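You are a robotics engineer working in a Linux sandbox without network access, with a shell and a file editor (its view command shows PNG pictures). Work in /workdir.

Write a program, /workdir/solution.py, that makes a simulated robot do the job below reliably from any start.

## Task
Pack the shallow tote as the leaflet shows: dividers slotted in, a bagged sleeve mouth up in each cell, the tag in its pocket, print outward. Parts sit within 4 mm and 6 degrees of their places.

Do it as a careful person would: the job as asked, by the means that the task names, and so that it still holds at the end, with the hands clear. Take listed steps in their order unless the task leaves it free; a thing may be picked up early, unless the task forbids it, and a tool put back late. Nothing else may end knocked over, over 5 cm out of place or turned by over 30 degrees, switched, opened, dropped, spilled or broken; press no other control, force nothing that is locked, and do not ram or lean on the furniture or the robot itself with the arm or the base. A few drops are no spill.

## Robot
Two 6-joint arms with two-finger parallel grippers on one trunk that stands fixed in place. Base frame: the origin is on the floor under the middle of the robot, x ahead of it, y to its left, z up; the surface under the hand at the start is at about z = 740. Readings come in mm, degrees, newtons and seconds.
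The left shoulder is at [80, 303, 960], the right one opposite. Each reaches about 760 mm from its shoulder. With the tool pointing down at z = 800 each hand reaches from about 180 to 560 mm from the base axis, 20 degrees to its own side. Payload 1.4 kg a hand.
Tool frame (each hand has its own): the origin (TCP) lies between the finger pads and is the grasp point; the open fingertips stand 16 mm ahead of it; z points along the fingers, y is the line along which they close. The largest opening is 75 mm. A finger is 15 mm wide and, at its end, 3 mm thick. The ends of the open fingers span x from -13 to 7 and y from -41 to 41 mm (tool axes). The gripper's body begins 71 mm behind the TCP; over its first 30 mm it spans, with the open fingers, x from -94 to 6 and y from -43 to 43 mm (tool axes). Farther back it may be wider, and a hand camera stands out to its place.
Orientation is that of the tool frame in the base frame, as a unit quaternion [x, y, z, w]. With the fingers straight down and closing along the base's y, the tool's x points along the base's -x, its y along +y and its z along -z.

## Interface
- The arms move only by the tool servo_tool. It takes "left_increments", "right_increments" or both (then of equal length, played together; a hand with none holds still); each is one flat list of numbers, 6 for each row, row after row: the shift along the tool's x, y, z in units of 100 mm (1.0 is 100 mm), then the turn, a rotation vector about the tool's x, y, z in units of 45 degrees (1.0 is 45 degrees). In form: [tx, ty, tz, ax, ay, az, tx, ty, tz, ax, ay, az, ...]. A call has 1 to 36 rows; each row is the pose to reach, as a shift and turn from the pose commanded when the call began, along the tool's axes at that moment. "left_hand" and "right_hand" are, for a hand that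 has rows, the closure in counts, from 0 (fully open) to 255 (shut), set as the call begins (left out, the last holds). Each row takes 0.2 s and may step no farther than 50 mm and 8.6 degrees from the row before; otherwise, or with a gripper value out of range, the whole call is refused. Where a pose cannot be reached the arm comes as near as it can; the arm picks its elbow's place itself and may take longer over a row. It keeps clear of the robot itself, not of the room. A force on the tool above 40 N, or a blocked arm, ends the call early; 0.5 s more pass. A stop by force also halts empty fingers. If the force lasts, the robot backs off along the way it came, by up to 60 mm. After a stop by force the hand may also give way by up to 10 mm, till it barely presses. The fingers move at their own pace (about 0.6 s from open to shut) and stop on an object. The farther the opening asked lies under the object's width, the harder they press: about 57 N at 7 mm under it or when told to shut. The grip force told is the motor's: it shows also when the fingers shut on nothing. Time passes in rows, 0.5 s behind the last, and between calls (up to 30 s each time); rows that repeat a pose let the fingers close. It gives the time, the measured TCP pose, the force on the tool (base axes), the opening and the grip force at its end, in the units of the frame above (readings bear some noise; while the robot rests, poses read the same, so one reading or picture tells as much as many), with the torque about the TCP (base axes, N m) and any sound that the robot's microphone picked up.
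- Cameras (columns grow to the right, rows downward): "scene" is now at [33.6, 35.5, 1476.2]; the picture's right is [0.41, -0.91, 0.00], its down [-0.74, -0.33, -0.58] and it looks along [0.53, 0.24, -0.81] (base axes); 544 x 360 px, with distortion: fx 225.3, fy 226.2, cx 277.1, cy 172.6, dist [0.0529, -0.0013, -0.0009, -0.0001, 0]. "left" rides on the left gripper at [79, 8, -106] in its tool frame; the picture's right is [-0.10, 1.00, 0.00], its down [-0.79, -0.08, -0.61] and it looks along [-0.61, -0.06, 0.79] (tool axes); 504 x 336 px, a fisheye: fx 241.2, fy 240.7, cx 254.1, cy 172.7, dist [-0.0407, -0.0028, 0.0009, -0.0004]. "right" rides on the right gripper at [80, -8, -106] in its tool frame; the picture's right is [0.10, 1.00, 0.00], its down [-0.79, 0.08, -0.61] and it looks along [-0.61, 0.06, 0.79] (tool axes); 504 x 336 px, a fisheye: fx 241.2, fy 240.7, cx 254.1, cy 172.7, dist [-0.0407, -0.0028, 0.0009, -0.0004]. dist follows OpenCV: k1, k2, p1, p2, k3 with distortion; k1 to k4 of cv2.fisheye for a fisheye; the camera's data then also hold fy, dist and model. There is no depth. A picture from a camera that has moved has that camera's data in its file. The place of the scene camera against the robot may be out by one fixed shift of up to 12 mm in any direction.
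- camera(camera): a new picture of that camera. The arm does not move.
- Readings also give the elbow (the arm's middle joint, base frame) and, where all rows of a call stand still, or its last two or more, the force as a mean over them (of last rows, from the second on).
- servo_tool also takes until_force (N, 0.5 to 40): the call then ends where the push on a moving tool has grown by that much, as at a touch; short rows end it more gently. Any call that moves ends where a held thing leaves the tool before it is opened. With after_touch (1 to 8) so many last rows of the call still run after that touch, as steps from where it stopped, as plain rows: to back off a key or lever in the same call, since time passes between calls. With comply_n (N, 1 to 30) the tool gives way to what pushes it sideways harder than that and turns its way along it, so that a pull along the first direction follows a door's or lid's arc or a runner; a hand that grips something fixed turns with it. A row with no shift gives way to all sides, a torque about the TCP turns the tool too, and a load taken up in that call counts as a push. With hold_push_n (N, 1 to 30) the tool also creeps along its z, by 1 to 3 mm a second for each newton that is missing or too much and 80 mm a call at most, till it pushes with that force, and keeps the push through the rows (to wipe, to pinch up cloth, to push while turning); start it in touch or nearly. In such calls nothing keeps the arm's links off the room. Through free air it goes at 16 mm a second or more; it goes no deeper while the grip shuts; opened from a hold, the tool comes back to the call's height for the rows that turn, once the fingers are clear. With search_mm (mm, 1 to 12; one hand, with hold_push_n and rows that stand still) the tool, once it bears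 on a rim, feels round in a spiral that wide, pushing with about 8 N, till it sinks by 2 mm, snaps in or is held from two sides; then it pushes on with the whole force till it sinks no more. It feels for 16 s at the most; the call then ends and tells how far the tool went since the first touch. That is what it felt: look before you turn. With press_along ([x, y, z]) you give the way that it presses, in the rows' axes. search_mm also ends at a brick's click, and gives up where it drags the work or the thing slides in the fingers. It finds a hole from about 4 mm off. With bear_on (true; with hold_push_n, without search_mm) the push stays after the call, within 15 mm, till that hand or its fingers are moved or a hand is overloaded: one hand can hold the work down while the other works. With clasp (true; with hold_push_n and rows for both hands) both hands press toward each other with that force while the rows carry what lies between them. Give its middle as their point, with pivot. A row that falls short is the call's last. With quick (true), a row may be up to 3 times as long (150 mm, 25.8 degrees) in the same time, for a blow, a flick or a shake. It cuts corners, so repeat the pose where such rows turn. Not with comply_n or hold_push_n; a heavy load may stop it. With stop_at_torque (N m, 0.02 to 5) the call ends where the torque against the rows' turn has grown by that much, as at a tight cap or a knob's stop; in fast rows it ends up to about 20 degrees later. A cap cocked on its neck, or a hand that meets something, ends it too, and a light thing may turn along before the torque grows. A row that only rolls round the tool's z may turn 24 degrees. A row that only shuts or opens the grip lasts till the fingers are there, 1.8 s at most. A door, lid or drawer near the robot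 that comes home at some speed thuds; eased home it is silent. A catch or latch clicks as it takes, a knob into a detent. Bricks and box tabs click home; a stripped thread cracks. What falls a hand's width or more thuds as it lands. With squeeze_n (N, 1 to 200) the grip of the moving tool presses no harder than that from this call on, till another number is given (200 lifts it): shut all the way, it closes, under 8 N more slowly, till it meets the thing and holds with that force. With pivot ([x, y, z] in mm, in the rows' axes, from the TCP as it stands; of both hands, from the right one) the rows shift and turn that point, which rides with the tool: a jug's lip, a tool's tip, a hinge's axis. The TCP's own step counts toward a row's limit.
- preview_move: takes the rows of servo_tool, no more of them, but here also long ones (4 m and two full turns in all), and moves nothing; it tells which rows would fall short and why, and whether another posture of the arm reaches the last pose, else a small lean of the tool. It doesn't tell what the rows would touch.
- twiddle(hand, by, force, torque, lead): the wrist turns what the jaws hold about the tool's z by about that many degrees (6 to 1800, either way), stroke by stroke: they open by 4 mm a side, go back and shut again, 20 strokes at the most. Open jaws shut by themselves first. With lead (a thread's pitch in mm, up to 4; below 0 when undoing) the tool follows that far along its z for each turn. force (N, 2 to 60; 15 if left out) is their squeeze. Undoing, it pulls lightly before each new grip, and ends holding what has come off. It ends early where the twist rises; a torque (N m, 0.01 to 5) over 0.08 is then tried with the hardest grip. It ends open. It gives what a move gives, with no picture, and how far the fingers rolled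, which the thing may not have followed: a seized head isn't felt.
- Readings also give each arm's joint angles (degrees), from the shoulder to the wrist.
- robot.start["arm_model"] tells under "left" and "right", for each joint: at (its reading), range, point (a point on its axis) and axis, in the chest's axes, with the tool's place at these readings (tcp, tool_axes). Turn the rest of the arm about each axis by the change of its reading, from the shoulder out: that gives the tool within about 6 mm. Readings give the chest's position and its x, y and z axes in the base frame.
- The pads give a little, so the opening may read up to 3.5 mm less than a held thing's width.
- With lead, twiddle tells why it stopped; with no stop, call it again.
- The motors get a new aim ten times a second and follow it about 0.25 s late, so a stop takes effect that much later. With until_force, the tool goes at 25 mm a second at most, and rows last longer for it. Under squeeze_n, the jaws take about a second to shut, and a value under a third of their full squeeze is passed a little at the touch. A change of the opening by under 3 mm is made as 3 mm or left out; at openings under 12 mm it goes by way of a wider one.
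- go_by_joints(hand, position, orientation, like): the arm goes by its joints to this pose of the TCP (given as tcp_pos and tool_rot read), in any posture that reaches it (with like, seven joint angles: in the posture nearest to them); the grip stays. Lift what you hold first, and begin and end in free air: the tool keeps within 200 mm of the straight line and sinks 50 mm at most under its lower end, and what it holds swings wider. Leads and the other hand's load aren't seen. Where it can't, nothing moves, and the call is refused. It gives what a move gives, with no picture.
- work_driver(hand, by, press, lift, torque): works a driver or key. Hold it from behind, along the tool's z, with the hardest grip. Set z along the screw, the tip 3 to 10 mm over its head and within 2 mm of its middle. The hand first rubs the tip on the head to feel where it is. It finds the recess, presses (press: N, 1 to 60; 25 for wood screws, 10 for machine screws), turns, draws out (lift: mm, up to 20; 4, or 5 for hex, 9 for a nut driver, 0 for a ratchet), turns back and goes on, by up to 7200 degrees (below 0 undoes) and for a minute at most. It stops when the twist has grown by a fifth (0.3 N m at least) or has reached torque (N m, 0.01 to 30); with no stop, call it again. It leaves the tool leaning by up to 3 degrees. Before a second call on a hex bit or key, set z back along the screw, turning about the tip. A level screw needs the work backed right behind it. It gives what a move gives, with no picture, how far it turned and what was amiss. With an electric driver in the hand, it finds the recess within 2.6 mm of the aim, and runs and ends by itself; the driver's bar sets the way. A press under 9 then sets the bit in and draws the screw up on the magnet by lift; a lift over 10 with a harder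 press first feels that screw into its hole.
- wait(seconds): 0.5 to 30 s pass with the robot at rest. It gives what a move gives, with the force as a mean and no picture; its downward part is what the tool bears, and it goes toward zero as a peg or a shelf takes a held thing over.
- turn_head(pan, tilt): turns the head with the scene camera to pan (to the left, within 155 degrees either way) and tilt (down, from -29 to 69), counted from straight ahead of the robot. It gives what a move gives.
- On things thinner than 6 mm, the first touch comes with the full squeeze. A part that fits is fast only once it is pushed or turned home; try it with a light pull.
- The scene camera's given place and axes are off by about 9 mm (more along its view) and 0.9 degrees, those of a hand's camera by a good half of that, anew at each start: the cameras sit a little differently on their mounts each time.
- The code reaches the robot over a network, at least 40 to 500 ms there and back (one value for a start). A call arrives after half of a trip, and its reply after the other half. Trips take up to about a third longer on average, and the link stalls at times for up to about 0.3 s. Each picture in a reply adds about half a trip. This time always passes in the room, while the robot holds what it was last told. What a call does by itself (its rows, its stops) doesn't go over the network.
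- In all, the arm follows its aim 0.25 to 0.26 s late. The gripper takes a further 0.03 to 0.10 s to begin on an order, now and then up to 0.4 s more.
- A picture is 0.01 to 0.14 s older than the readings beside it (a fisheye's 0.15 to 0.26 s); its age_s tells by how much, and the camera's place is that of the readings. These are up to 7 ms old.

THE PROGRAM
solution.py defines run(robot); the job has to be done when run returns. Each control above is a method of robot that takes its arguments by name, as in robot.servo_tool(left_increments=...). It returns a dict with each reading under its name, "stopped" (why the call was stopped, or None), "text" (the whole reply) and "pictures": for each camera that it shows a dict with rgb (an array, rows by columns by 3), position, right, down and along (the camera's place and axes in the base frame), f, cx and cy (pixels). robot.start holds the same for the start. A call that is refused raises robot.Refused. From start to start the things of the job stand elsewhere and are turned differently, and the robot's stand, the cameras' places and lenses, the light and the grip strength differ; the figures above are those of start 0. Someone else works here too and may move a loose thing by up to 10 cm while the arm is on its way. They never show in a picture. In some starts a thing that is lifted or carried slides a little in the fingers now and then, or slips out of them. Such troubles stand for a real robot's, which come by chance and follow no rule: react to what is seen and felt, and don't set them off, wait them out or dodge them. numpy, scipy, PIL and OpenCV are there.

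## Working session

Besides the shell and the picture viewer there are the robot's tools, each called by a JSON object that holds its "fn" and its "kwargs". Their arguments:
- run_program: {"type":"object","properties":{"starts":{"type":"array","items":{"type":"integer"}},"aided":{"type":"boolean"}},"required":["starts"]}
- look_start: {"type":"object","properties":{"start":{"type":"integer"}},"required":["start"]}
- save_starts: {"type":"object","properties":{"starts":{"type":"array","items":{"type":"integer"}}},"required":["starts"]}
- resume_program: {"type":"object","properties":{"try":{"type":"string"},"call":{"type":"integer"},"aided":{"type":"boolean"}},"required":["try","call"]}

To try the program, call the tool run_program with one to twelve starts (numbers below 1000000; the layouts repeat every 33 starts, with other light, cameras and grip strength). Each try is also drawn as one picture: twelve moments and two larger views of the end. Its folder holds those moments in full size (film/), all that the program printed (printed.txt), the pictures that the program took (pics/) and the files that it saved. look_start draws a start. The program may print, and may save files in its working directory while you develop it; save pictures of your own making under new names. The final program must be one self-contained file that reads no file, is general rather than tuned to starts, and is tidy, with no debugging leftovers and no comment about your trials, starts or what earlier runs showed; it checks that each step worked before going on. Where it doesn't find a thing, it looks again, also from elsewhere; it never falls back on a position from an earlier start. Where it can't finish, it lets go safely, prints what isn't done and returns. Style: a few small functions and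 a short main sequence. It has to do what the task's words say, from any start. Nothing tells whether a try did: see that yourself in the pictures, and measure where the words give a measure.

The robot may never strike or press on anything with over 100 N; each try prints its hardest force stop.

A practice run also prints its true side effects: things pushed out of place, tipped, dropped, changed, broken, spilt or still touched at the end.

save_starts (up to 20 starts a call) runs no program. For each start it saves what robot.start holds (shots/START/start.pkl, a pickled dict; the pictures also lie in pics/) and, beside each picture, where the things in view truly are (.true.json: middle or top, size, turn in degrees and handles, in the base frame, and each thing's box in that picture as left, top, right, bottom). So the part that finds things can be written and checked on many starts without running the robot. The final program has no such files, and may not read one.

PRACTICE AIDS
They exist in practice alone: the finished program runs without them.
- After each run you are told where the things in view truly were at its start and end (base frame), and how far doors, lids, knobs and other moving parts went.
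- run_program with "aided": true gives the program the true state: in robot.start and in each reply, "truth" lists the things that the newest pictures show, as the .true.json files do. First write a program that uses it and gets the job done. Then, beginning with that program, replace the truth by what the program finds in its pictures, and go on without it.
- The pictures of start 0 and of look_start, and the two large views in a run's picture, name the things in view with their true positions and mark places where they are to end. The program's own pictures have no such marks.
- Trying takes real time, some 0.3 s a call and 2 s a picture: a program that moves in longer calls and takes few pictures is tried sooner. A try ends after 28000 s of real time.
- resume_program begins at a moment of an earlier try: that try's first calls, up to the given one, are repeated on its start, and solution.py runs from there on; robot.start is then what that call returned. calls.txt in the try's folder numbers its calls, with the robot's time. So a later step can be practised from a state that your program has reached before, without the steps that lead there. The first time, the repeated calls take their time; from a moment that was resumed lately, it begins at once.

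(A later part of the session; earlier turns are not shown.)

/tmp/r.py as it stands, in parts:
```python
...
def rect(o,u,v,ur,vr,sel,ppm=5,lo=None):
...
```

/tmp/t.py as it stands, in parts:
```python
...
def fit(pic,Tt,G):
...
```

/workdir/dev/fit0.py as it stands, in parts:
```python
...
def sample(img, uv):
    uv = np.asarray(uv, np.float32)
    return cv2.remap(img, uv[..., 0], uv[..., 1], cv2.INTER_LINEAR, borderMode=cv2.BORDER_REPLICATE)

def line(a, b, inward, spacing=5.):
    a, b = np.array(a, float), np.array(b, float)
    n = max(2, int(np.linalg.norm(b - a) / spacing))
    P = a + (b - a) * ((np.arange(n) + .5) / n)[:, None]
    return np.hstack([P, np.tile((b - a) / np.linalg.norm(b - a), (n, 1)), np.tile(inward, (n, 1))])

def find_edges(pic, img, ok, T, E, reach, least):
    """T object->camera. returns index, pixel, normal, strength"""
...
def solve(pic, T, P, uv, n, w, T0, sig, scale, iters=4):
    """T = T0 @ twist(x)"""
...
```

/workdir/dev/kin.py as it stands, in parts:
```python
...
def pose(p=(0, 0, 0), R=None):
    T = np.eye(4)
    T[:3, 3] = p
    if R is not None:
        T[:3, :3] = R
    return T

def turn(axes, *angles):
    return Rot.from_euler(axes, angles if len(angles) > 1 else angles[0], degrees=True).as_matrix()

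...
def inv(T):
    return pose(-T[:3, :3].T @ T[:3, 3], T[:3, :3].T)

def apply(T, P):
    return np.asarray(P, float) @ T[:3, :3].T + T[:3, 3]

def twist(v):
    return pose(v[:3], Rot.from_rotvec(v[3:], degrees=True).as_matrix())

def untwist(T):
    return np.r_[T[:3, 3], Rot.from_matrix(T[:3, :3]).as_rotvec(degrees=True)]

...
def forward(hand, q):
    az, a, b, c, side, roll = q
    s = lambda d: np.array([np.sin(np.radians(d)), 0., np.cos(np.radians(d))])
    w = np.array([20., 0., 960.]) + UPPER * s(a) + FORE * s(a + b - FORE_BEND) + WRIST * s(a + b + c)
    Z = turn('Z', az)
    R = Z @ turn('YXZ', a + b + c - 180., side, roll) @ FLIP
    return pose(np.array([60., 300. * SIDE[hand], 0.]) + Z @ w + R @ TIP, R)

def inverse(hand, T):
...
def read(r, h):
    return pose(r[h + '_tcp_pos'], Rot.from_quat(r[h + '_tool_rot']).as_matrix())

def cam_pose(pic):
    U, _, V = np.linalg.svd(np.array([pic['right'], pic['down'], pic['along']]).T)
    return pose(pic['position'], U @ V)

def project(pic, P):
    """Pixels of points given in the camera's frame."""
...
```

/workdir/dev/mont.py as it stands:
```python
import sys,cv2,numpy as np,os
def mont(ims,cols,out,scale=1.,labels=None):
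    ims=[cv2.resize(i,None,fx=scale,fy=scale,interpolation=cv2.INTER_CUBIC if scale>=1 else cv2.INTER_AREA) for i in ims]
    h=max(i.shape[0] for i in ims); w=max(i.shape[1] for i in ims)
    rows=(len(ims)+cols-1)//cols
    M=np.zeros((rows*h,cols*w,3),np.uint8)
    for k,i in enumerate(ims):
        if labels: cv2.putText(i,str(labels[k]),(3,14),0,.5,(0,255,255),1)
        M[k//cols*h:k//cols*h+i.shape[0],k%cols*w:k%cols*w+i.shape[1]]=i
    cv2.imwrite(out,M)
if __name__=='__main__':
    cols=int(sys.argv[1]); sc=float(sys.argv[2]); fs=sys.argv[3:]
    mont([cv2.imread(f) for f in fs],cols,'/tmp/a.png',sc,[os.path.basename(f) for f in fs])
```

```bash
cd /workdir; cat > /tmp/f.py <<'E'
import sys,pickle,glob; sys.path.insert(0,'/workdir/dev'); sys.path.insert(0,'/tmp')
from fit0 import *
import t as tt
np.set_printoptions(precision=2,suppress=True,linewidth=200,floatmode='fixed',sign=' ')
G=dict(L=150,W=100,l=138,w=88.1,H=60,fl=147.5,fw=97)
Tt=pose([491,-47,740],turn('Z',-5))@pose([0,4,0])
D=[pickle.load(open(f,'rb')) for f in sorted(glob.glob('runs/006_start20/snap*fr*'))]
C0=inv(read(D[0]['r'],'right'))@cam_pose(D[0]['pic'])
for i,d in enumerate(D):
    j=np.array(d['r']['right_joint angles'])[[0,1,3,4,5,6]]*[1,1,1,1,-1,-1]+[0,0,0,0,90,0]
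    c=inverse('right',d['cmd'])[0]
    T=tt.fit(d['pic'],Tt,G)[0]
    vis=Tt@inv(T)@inv(C0); cam=cam_pose(d['pic'])@inv(C0)
    p=np.array(d['r']['right_tcp_pos'])
    if i==0: c0=c; v0=vis[:3,3]-p; Tt=cam_pose(d['pic'])@T; vis=cam; v0=0
    print('%5.2f'%(c-c0)[0],(j-c).round(1),'tcp-cmd',p-d['cmd'][:3,3],'fk',forward('right',j)[:3,3]-p,'cam',cam[:3,3]-p,'vis',vis[:3,3]-p)
E
python3 /tmp/f.py | sed 's/\.\([0-9]\)0 /.\1 /g'
```

```text
 0.0 [-0.0 -0.6  0.0  0.2  0.4  0.10] tcp-cmd [ 0.0  0.5  4.70] fk [-0.06  0.11  0.47] cam [ 0.0  0.0  0.00] vis [ 0.0  0.0  0.00]
 0.15 [-0.2 -0.6 -0.1 -0.1  0.2 -0.00] tcp-cmd [ 1.61  0.2  5.54] fk [ 0.62 -0.15 -0.15] cam [ 0.17 -0.1 -0.64] vis [ 0.22 -0.25 -0.05]
 0.3 [-0.2 -0.3 -0.1  0.1  0.2  0.00] tcp-cmd [ 1.03 -1.08  2.67] fk [ 0.38 -0.0  0.47] cam [-0.22 -0.06 -0.04] vis [ 0.06  0.26 -0.06]
 0.45 [-0.1 -0.1 -0.3  0.3  0.0 -0.10] tcp-cmd [ 0.95 -0.35  2.38] fk [-0.3 -0.09 -0.18] cam [-0.1 -0.19 -0.63] vis [ 0.19  0.37  0.01]
 0.6 [-0.2 -0.2 -0.1  0.1  0.1 -0.20] tcp-cmd [ 1.08 -1.5  1.98] fk [ 0.32  0.26  0.33] cam [-0.14 -0.24 -0.25] vis [ 0.14  0.17 -0.09]
 0.75 [-0.2 -0.2  0.1 -0.2 -0.1 -0.30] tcp-cmd [ 1.52 -0.84  1.26] fk [ 0.13 -0.15 -0.05] cam [-0.09 -0.49 -0.37] vis [-0.04  0.42 -0.02]
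 0.9 [-0.2 -0.2  0.5 -0.5 -0.1 -0.40] tcp-cmd [ 1.06 -1.57 -0.38] fk [ 0.46 -0.09  0.01] cam [-0.03 -0.42 -0.06] vis [ 0.51  0.53  0.36]
 1.05 [-0.1 -0.3  0.4 -0.1 -0.4 -0.10] tcp-cmd [ 0.61 -1.68  0.87] fk [-0.31 -0.29 -0.15] cam [-0.09 -0.02 -0.20] vis [ 0.84  0.33 -0.76]
 0.9 [ 0.1 -0.1  0.1  0.1 -0.1  0.00] tcp-cmd [-0.34 -0.47  0.32] fk [-0.16  0.18  0.32] cam [-0.24 -0.18 -0.32] vis [ 0.27  0.99  0.49]
 0.75 [ 0.1  0.1 -0.2  0.2 -0.2 -0.10] tcp-cmd [-0.28  0.56  0.36] fk [ 0.04 -0.25 -0.21] cam [-0.03 -0.29 -0.33] vis [-0.12  1.01  0.07]
 0.6 [ 0.2  0.2  0.1 -0.2  0.1  0.00] tcp-cmd [-0.32  1.0 -1.42] fk [-0.29  0.3 -0.36] cam [-0.09 -0.32 -0.36] vis [-0.54  2.25  0.29]
 0.45 [ 0.1  0.3 -0.5  0.3  0.0 -0.00] tcp-cmd [-0.25  1.15 -0.62] fk [ 0.21 -0.14  0.47] cam [-0.17  0.25 -0.05] vis [-1.24  2.56  0.12]
 0.3 [ 0.3  0.6 -0.4  0.4  0.1 -0.10] tcp-cmd [-1.87  1.42 -2.23] fk [-0.05  0.18 -0.56] cam [ 0.13 -0.2 -0.22] vis [-0.97  3.13  0.31]
 0.15 [ 0.2 -0.1  0.6 -0.4  0.2  0.10] tcp-cmd [-1.39  1.3 -1.26] fk [-0.43  0.26 -0.45] cam [-0.18 -0.27 -0.45] vis [-1.44  2.51 -0.36]
-0.0 [ 0.3  0.1 -0.2  0.2  0.3  0.10] tcp-cmd [-1.7  2.2  0.20] fk [ 0.26  0.2  0.17] cam [-0.23 -0.14 -0.39] vis [-1.47  2.41 -0.20]
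-0.15 [ 0.2  0.1 -0.1  0.2  0.2  0.30] tcp-cmd [-1.6  1.61 -0.46] fk [ 0.0 -0.06  0.19] cam [-0.44 -0.17 -0.23] vis [-1.61  2.36 -0.33]
-0.3 [ 0.3  0.3 -0.3  0.3  0.4  0.20] tcp-cmd [-1.9  2.63 -0.73] fk [ 0.04 -0.19 -0.08] cam [ 0.02 -1.1 -0.68] vis [-0.66  0.66 -0.04]
-0.45 [ 0.2  0.3 -0.2  0.3  0.3  0.50] tcp-cmd [-2.09  1.27 -2.02] fk [ 0.08  0.24  0.56] cam [-0.16 -0.28 -0.26] vis [-1.47  2.21 -0.19]
-0.3 [ 0.1  0.2 -0.5  0.4  0.3  0.20] tcp-cmd [-0.2  1.13  1.17] fk [-0.13 -0.12 -0.30] cam [-0.53 -0.56 -0.75] vis [-1.29  1.59 -0.85]
-0.15 [ 0.2  0.1 -0.0  0.1  0.1  0.20] tcp-cmd [-1.3  0.91 -0.76] fk [-0.18  0.45  0.04] cam [ 0.64 -0.74 -0.12] vis [-0.22  0.1 -2.16]
-0.0 [-0.1 -0.0 -0.1  0.1  0.1  0.00] tcp-cmd [ 0.6 -1.1  0.70] fk [ 0.06  0.22  0.02] cam [-0.13  0.1 -0.26] vis [-0.66  1.25 -0.20]
 0.15 [-0.2 -0.2 -0.1  0.0  0.0  0.10] tcp-cmd [ 1.61 -1.2  1.94] fk [-0.05  0.13  0.19] cam [-0.15 -0.1 -0.33] vis [-0.38  0.44 -0.30]
 0.3 [-0.2 -0.3  0.6 -0.4 -0.1  0.00] tcp-cmd [ 0.63 -2.18 -0.43] fk [ 0.32 -0.16  0.47] cam [-0.29 -0.29 -0.31] vis [-0.18  0.24  0.01]
 0.45 [-0.2 -0.4  0.4 -0.2 -0.3 -0.10] tcp-cmd [ 1.45 -2.05  1.38] fk [-0.37 -0.11  0.14] cam [-0.06 -0.29 -0.28] vis [ 0.09 -0.23 -0.29]
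 0.6 [-0.2 -0.3  0.1 -0.1 -0.3 -0.20] tcp-cmd [ 2.68 -2.2  2.88] fk [-0.59  0.01 -0.70] cam [-0.35 -0.26 -0.44] vis [ 0.24  0.02 -0.14]
-0.4 [ 0.3  0.5  0.0  0.2  0.4  0.20] tcp-cmd [-2.66  1.76 -3.69] fk [-0.28  0.09 -0.09] cam [-0.21 -0.13 -0.39] vis [-1.31  2.39  0.22]
-1.4 [ 0.1  0.2  0.1  0.3  0.3  0.20] tcp-cmd [-2.46  0.34 -2.06] fk [ 0.23 -0.31  0.13] cam [-0.19 -0.02 -0.10] vis [-2.62  2.01 -1.90]
-0.4 [-0.3 -0.6  0.0 -0.0 -0.2  0.00] tcp-cmd [ 2.74 -2.34  5.21] fk [-0.01 -0.37 -0.05] cam [-0.27 -0.49 -0.35] vis [ 0.51 -0.94  0.61]
 0.6 [-0.1 -0.8  1.1 -0.6 -0.5 -0.30] tcp-cmd [ 0.28 -2.6  1.58] fk [ 0.36 -0.04  0.24] cam [-0.11 -0.42 -0.35] vis [ 1.43  0.12  1.54]
 0.1 [ 0.1 -0.3  0.9 -0.3 -0.0  0.30] tcp-cmd [-1.83 -1.0 -1.07] fk [-0.16 -0.0 -0.17] cam [-0.27  0.0 -0.52] vis [-1.49  2.63 -0.28]
-0.4 [-0.0  0.1  0.4  0.1  0.2  0.20] tcp-cmd [-2.36 -0.94 -2.29] fk [ 0.37 -0.25 -0.02] cam [-0.2  0.26 -0.36] vis [-1.87  2.49 -0.62]
 0.1 [-0.2 -0.3  0.2 -0.2 -0.1 -0.10] tcp-cmd [ 1.97 -1.8  1.93] fk [-0.21 -0.02 -0.13] cam [-0.22 -1.04 -0.21] vis [ 0.01  0.5  0.13]
 0.6 [-0.2 -0.6  0.4 -0.5 -0.2  0.00] tcp-cmd [ 2.68 -1.5  3.38] fk [ 0.06 -0.15 -0.12] cam [-0.27 -0.34 -0.41] vis [ 0.24  0.35  0.03]
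 0.0 [ 0.1 -0.0  0.1 -0.2  0.1  0.30] tcp-cmd [ 0.4  0.5 -0.30] fk [-0.1  0.11 -0.06] cam [ 0.13 -0.44 -0.32] vis [-0.17  2.08 -0.51]
 0.0 [ 0.1  0.1 -0.1  0.2  0.2  0.30] tcp-cmd [-0.6  0.0  0.40] fk [-0.25  0.3 -0.22] cam [ 0.05 -0.35 -0.37] vis [-0.72  1.8 -0.10]
 0.0 [ 0.2  0.0  0.0  0.1  0.2  0.20] tcp-cmd [-1.3  0.8  0.10] fk [-0.08  0.25 -0.29] cam [ 0.12 -0.64 -0.71] vis [-0.19  0.81  0.29]
 0.0 [ 0.1 -0.0 -0.2  0.3  0.2  0.20] tcp-cmd [-0.8  0.0  0.90] fk [-0.17  0.32 -0.06] cam [-0.18 -0.54 -0.43] vis [-0.74  1.4  0.26]
 0.0 [ 0.1 -0.2  0.3  0.2  0.2  0.20] tcp-cmd [-1.4 -0.3  0.80] fk [-0.48  0.11 -0.29] cam [ 0.23 -0.53 -0.02] vis [-1.05  1.89  0.30]
 0.0 [ 0.1 -0.5 -0.1  0.3  0.2  0.20] tcp-cmd [-0.5  0.1  4.20] fk [ 0.11  0.54 -0.09] cam [ 0.04 -0.34 -0.33] vis [-1.16  2.11  0.12]
 0.0 [ 0.2 -0.7 -0.1  0.3  0.2  0.20] tcp-cmd [-0.3  1.8  6.10] fk [-0.12 -0.21 -0.04] cam [-0.19 -1.2 -0.71] vis [-0.94  1.05  0.55]
 0.0 [ 0.1 -0.5 -0.3  0.4  0.2  0.20] tcp-cmd [ 0.3  0.7  5.20] fk [-0.09  0.28  0.07] cam [-0.11 -0.29 -0.46] vis [-1.69  2.52  0.73]
 0.0 [-0.0 -0.5 -0.3  0.5  0.2  0.20] tcp-cmd [ 0.6  0.6  5.30] fk [ 0.06 -0.34  0.18] cam [-0.01 -0.27 -0.26] vis [-1.68  2.84  0.42]
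 0.07 [-0.0 -0.5  0.1  0.2  0.2  0.20] tcp-cmd [-0.3  0.1  3.80] fk [-0.21 -0.15 -0.11] cam [-0.23 -0.31 -0.30] vis [-1.49  2.63  0.11]
 0.14 [-0.1 -0.5  0.1  0.2  0.2  0.40] tcp-cmd [ 0.5 -0.6  4.00] fk [-0.31  0.16  0.07] cam [-0.64  0.11  0.10] vis [-1.8  2.96  1.04]
 0.21 [-0.1 -0.4  0.0  0.3  0.1  0.30] tcp-cmd [-0.5 -0.6  2.90] fk [ 0.29 -0.05 -0.08] cam [-0.27 -0.18 -0.38] vis [-1.62  2.28  0.29]
 0.28 [-0.0 -0.5  0.1  0.2  0.1  0.30] tcp-cmd [-0.3 -0.1  3.60] fk [ 0.11 -0.19 -0.03] cam [-0.15 -0.78 -1.04] vis [-0.83  1.55  1.02]
 0.21 [-0.1 -0.5 -0.1  0.4  0.2  0.20] tcp-cmd [ 0.5  0.2  5.00] fk [-0.19 -0.14 -0.28] cam [ 0.02 -0.01 -0.33] vis [-1.82  2.23  0.21]
 0.14 [ 0.0 -0.5  0.1  0.3  0.2  0.20] tcp-cmd [-0.3  0.2  4.10] fk [-0.23  0.09  0.03] cam [-0.3 -0.26 -0.30] vis [-1.91  2.45  0.09]
 0.07 [ 0.1 -0.4 -0.2  0.3  0.1  0.10] tcp-cmd [ 0.3  1.6  4.10] fk [ 0.27 -0.33 -0.04] cam [-0.04 -0.53 -0.20] vis [-1.86  2.24  0.71]
```

```bash
cd /workdir; cat > /tmp/r2.py <<'E'
import sys,pickle,glob; sys.path.insert(0,'/workdir/dev'); sys.path.insert(0,'/tmp')
from fit0 import *
import t as tt, r as rr, warnings; warnings.simplefilter('ignore')
G=dict(L=150,W=100,l=138,w=88.1,H=60,fl=147.5,fw=97)
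Tt=pose([491,-47,740],turn('Z',-5))@pose([0,4,0])
D=[pickle.load(open(f,'rb')) for f in sorted(glob.glob('runs/005_start20/snap*tote*'))]
F=[(d,tt.fit(d['pic'],Tt,G)[0]) for d in D]
for d,T in F: print(inv(T)[:3,3].round(0),end=' ')
rows=[]
for k in (9,10,11,13):
    rr.F=[F[k]]
    rows.append(np.hstack([rr.rect([0,0,z],[1,0,0],[0,1,0],(-48,48),(-116,-96),lambda c:True,ppm=8) for z in (50,46)]))
rr.F=[F[k] for k in (2,11,12)]
rows.append(np.hstack([rr.rect([0,y,0],[1,0,0],[0,0,1],(-48,48),(0,60),lambda c:True,ppm=8) for y in (-106,-108)]))
cv2.imwrite('/tmp/a.png',np.vstack(rows))
E
python3 /tmp/r2.py
```

```text
[-168.  -74.  297.] [   5. -132.  222.] [   6. -171.  195.] [ -56. -171.  194.] [  69. -160.  202.] [ -80. -109.  199.] [-130. -108.  199.] [-133. -113.  199.] [-130.  -96.  202.] [   7. -115.  204.] [   7. -118.  166.] [   5. -134.  135.] [ -24. -139.  137.] [ -22. -111.  152.] [-24. -99. 153.] [ -24. -100.  217.] 1
1
1
1
1
1
1
1
3
3
```

View /tmp/a.png

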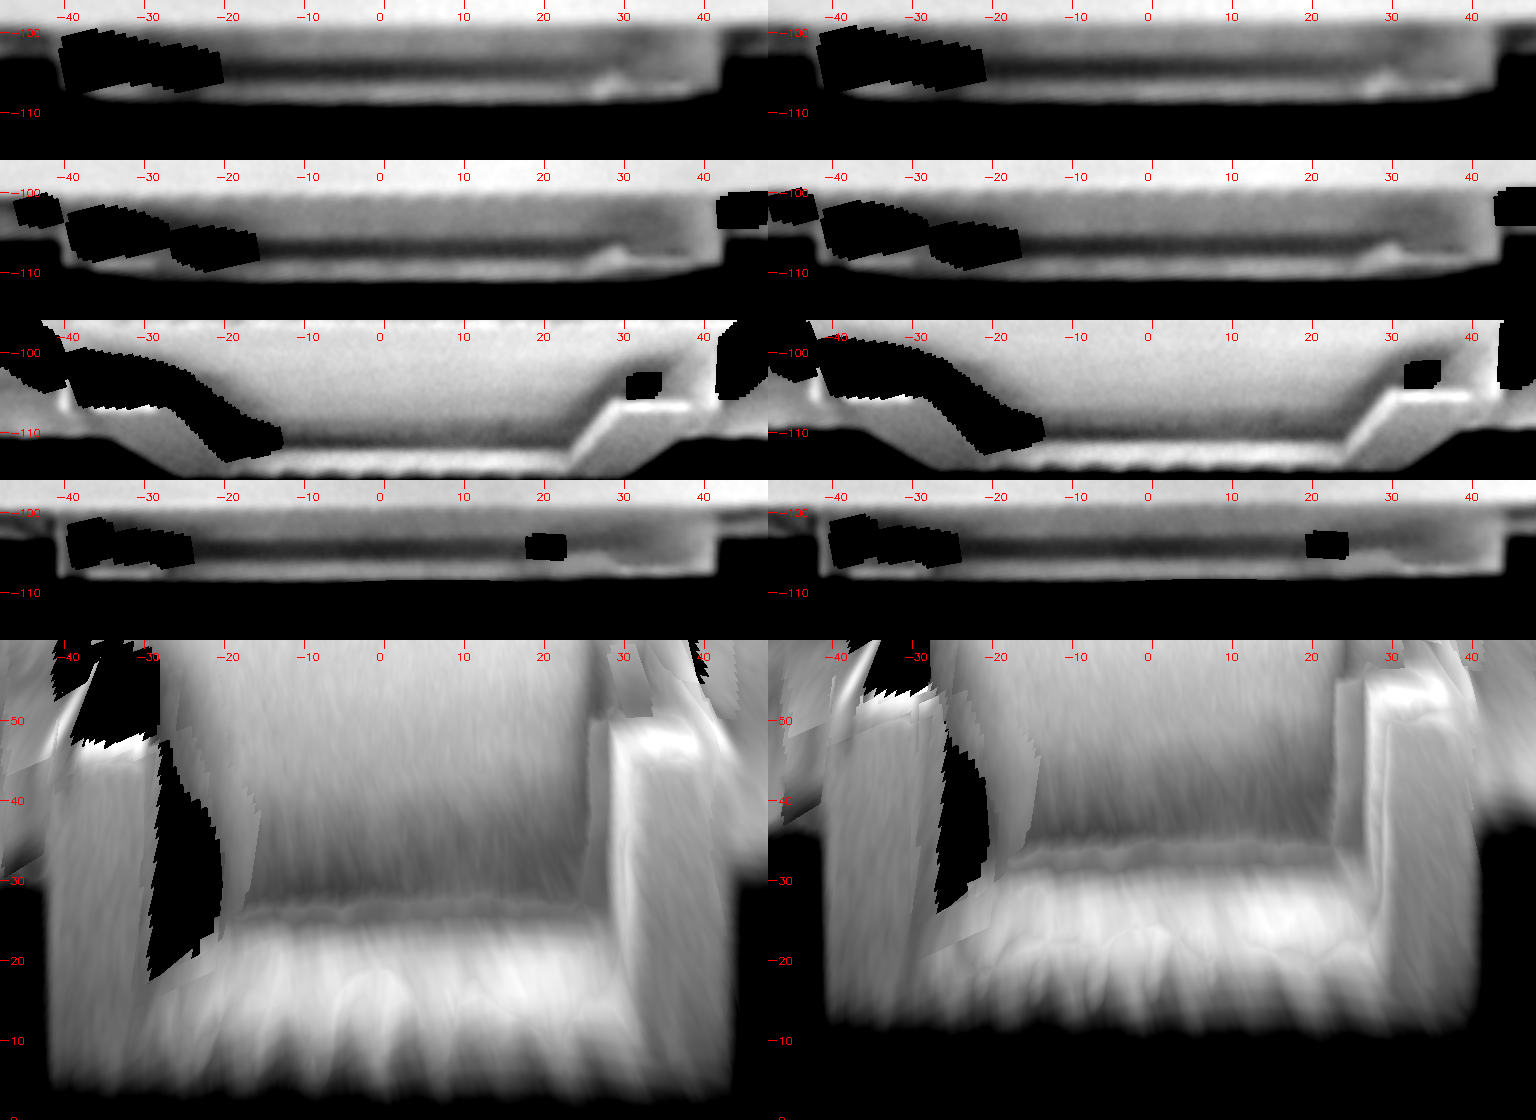

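```bash
cd /workdir; cat > /tmp/g.py <<'E'
import sys,pickle,glob; sys.path.insert(0,'/workdir/dev'); sys.path.insert(0,'/tmp')
from fit0 import *
from mont import mont
D=[pickle.load(open(f,'rb')) for f in sorted(glob.glob('runs/005_start20/snap*own*'))]
ims=[]
for d in [D[0],D[2]]:
    pic=d['pic']; T=inv(cam_pose(pic))@read(d['r'],'right'); w=d['r']['right_gripper_width']; print(w)
    im=cv2.resize(np.clip(pic['rgb'][130:260,160:340,::-1]*2.,0,255).astype(np.uint8),None,fx=4.3,fy=4.3,interpolation=cv2.INTER_CUBIC)
    for s in (-1,1):
        for x,col in ((7,(0,0,255)),(-8,(0,255,0))):
            for z in (16,0,-16,-32):
                u=(project(pic,apply(T,[x,s*w/2,z]))-[160,130]+.5)*4.3-.5; cv2.circle(im,tuple(int(k) for k in u),2,col,-1)
    ims.append(im)
fs=sorted(glob.glob('runs/005_start20/snap*stand*'))
for f in (fs[2],fs[4]): ims.append(cv2.resize(pickle.load(open(f,'rb'))['pic']['rgb'][:220,100:405,::-1],None,fx=2.54,fy=2.54,interpolation=cv2.INTER_CUBIC))
mont(ims,2,'/tmp/a.png')
E
python3 /tmp/g.py
```

```text
75.0
25.0
```

View /tmp/a.png

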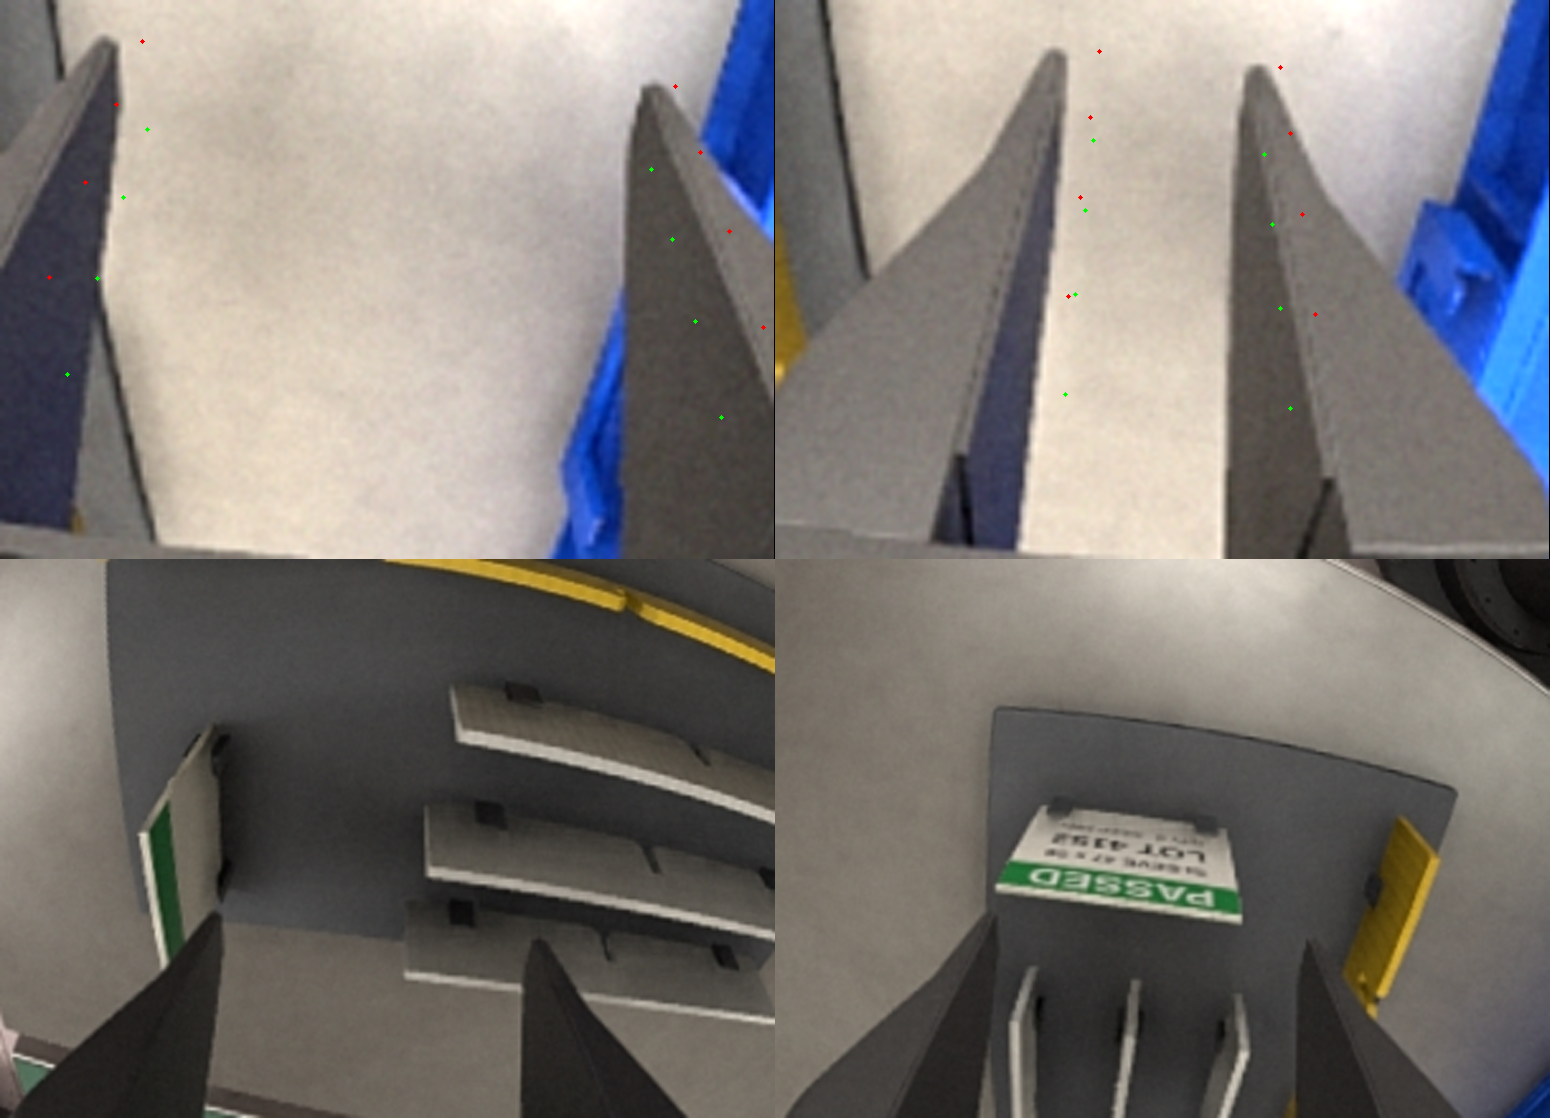

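```bash
cd /workdir; cat > /tmp/g2.py <<'E'
import sys,pickle,glob; sys.path.insert(0,'/workdir/dev'); sys.path.insert(0,'/tmp')
from fit0 import *
np.set_printoptions(precision=2,suppress=True,linewidth=200)
groups=[]
for s in range(33):
    d=pickle.load(open(f'shots/{s}/start.pkl','rb'))
    for h in ['left','right']: groups.append((h,[(d['pictures'][h],inv(cam_pose(d['pictures'][h]))@read(d,h),d[h+'_gripper_width'])]))
for run in ['005_start20','004_start9']:
    D=[pickle.load(open(f,'rb')) for f in sorted(glob.glob(f'runs/{run}/snap*own*'))]
    D=[d for d in D if d['r']['right_gripper_width']>10]
    groups.append(('right',[(d['pic'],inv(cam_pose(D[0]['pic']))@read(D[0]['r'],'right'),d['r']['right_gripper_width']) for d in D]))
ZO=np.array([14,-2,-14,-30,-55.]); ZI=np.array([13,5,-5,-20,-40.])
x=np.array([3,5,7.5,13,21, -2,-9,-16,-30,-55, 5.,7.])
def model(x,w):
    E=[]
    for s in (-1,1):
        for i in range(4):
            E.append(line([x[11],s*(w/2+x[i]),ZO[i]],[x[11],s*(w/2+x[i+1]),ZO[i+1]],[0,s,0],2.5))
            E.append(line([x[5+i],s*w/2,ZI[i]],[x[6+i],s*w/2,ZI[i+1]],[0,-s,0],2.5)[:,:]  if False else np.array([np.r_[np.array([x[5+i],s*w/2,ZI[i]])*(1-k)+k*np.array([x[6+i],s*w/2,ZI[i+1]]),np.array([x[6+i]-x[5+i],0,ZI[i+1]-ZI[i]])/20,0,-s,0] for k in np.linspace(.1,.9,5)]))
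        E+= [np.array([[x[10],s*(w/2+k),16,0,1,0,0,0,1] for k in (1.,1.25,1.5,1.75,2.)])]
    return np.vstack(E)
def model(x,w):
    E=[];k=np.linspace(.1,.9,5)[:,None]
    for s in (-1,1):
        for i in range(4):
            for a,b,o in (([x[11],s*(w/2+x[i]),ZO[i]],[x[11],s*(w/2+x[i+1]),ZO[i+1]],s),([x[5+i],s*w/2,ZI[i]],[x[6+i],s*w/2,ZI[i+1]],-s)):
                a,b=np.array(a),np.array(b);E.append(np.c_[a+k*(b-a),np.tile((b-a)/np.linalg.norm(b-a),(5,1)),np.tile([0,o,0],(5,1))])
        E+= [np.array([[x[10],s*(w/2+k),16,0,1,0,0,0,1] for k in (1.,1.25,1.5,1.75,2.)])]
    return np.vstack(E)
X=[np.eye(4) for g in groups]
imgs=[[cv2.GaussianBlur(p['rgb'].max(2).astype(np.float32),(0,0),.6) for p,_,_ in g] for h,g in groups]
one=np.ones((336,504),np.float32)
sig=np.array([4,4,4,.5,.5,.5])
for it,reach in enumerate([14,10,8,6,4,3,3,3,2.5,2,2,2]):
    A=np.diag(np.r_[np.full(11,.01),100]);b=np.zeros(12);keep=[];res=[]
    for gi,(h,g) in enumerate(groups):
        Hh=np.zeros((18,18));gg=np.zeros(18);T0=g[0][1];rs=[]
        c=pose(inv(T0)[:3,3])
        for (pic,_,w),img in zip(g,imgs[gi]):
            E=model(x,w);T=T0@c@X[gi]@inv(c)
            k,uv,n,st,seen=find_edges(pic,np.minimum(img,130),one,T,E,reach,10)
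            f=lambda M,E:((project(pic,apply(T0@c@M@inv(c),E[k,:3]))-uv[k])*n[k]).sum(1)
            r=f(X[gi],E);J=[(f(X[gi]@twist(e*.01),E)-r)/.01 for e in np.eye(6)]+[(f(X[gi],model(x+e*.01,w))-r)/.01 for e in np.eye(12)]
            J=np.array(J).T;W=4/(1+(r/(reach/3))**2)**2;Hh+=J.T@(J*W[:,None]);gg+=J.T@(W*r);rs+=list(r)
        Hh[:6,:6]+=np.diag(1/sig**2);gg[:6]+=untwist(X[gi])/sig**2
        K=np.linalg.inv(Hh[:6,:6]);A+=Hh[6:,6:]-Hh[6:,:6]@K@Hh[:6,6:];b+=gg[6:]-Hh[6:,:6]@K@gg[:6];keep.append((K,gg[:6],Hh[:6,6:]));res.append(np.median(np.abs(rs)))
    dx=-np.linalg.solve(A,b)*(it>0);x=x+dx
    for gi,(K,g6,B) in enumerate(keep): X[gi]=X[gi]@twist(-K@(g6+B@dx))
    print(x,np.median(res).round(2),np.max(res).round(2))
U=np.array([untwist(m) for m in X])
for h in ['left','right']:
    m=[g[0]==h for g in groups];print(h,U[m].mean(0),U[m].std(0),abs(U[m]).max(0))
print(U[[18,19,-1,41,-2]]); print(np.array(res))
E
python3 /tmp/g2.py
```

```text
[  3.    5.    7.5  13.   21.   -2.   -9.  -16.  -30.  -55.    5.    7. ] 3.88 9.89
[  2.61   5.41   7.74  14.24  24.16  -4.26 -11.75 -20.36 -29.96 -41.27   5.58   6.98] 0.85 4.34
[  2.58   5.34   7.58  14.31  24.22  -4.91 -12.61 -20.47 -29.91 -42.82   5.64   6.98] 0.24 2.4
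[  2.51   5.31   7.51  14.27  24.27  -4.97 -12.57 -20.36 -29.72 -42.87   5.52   6.97] 0.18 2.3
[  2.5    5.32   7.52  14.27  24.38  -4.81 -12.36 -20.09 -29.49 -42.65   5.42   6.97] 0.17 0.78
[  2.48   5.33   7.53  14.26  24.48  -4.72 -12.21 -19.94 -29.36 -42.49   5.33   6.96] 0.16 0.67
[  2.47   5.32   7.52  14.24  24.5   -4.65 -12.14 -19.88 -29.3  -42.43   5.27   6.94] 0.16 0.53
[  2.45   5.32   7.5   14.22  24.5   -4.64 -12.14 -19.88 -29.3  -42.42   5.23   6.93] 0.16 0.3
[  2.44   5.31   7.5   14.21  24.52  -4.65 -12.15 -19.88 -29.3  -42.42   5.2    6.93] 0.16 0.26
[  2.43   5.31   7.5   14.2   24.54  -4.7  -12.2  -19.9  -29.31 -42.44   5.18   6.92] 0.16 0.27
[  2.43   5.3    7.49  14.19  24.55  -4.71 -12.2  -19.9  -29.31 -42.46   5.16   6.91] 0.15 0.26
[  2.43   5.3    7.49  14.18  24.54  -4.73 -12.22 -19.92 -29.33 -42.48   5.15   6.9 ] 0.15 0.25
left [-0.02  0.68  1.03  0.15 -0.06 -0.19] [4.66 2.   5.24 0.29 0.35 0.26] [11.58  5.49 13.59  0.95  0.91  0.75]
right [-0.35 -0.2   1.41  0.18 -0.06  0.17] [4.02 2.43 4.74 0.31 0.34 0.25] [11.06  7.22  9.96  1.07  0.72  0.76]
[[ 2.14  1.24 -0.57  0.09 -0.09  0.25]
 [-5.82  0.62  4.79  0.31  0.09  0.06]
 [-7.08  0.98  5.1   0.06 -0.57 -0.12]
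 [-0.76 -3.1   3.7   0.41  0.08  0.22]
 [-0.98 -3.53  3.42  0.17  0.33  0.22]]
[0.17 0.14 0.12 0.17 0.1  0.11 0.13 0.08 0.13 0.13 0.16 0.19 0.17 0.23 0.15 0.18 0.13 0.17 0.1  0.15 0.16 0.14 0.13 0.18 0.13 0.16 0.16 0.25 0.09 0.16 0.16 0.12 0.13 0.1  0.17 0.19 0.13 0.12 0.13
 0.16 0.14 0.1  0.13 0.16 0.21 0.16 0.15 0.12 0.15 0.14 0.11 0.2  0.1  0.18 0.19 0.15 0.16 0.22 0.13 0.16 0.15 0.13 0.16 0.21 0.14 0.16 0.21 0.17]
```

```bash
cd /workdir; cat > dev/truth.py <<'E'
import json,pickle,numpy as np
def things(s):
    th={}
    for c in ['scene','left','right']:
        for t in json.load(open(f'/workdir/shots/{s}/pics/000_{c}.true.json'))['things']: th[(t['name'],tuple(t['centre']))]=t
    return list(th.values())
def named(th,n): return [t for t in th if n in t['name']]
def start(s): return pickle.load(open(f'/workdir/shots/{s}/start.pkl','rb'))
E
cat > /tmp/s.py <<'E'
import sys; sys.path.insert(0,'/workdir/dev')
from fit0 import *; from truth import *; from mont import mont
rel=[];ims=[]
for s in range(33):
    th=things(s); st=named(th,'stand')[0]; S=pose(st['centre'],turn('Z',np.mean([t['yaw'] for t in named(th,' divider')])))
    rel.append([apply(inv(S),t['centre']) for t in named(th,' divider')+named(th,'tag')])
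    pic=start(s)['pictures']['scene']
    Y,X=np.meshgrid(np.arange(900,-700,-4.),np.arange(950,50,-4.))
    im=sample(pic['rgb'],project(pic,apply(inv(cam_pose(pic)),np.stack([X,Y,X*0+740],-1))))[...,::-1].copy()
    for x in range(100,950,100): cv2.line(im,(0,(950-x)//4),(6,(950-x)//4),(0,0,255),1)
    ims.append(im)
print(np.mean(rel,0).round(2))
mont(ims[12:32],4,'/tmp/a.png',1,list(range(12,32)))
E
python3 /tmp/s.py
```

```text
[[   2.58   72.     15.  ]
 [  52.55   23.92   15.  ]
 [  52.47  -24.1    15.  ]
 [  52.31  -72.     15.  ]
 [-112.57  -34.83   30.  ]]
```

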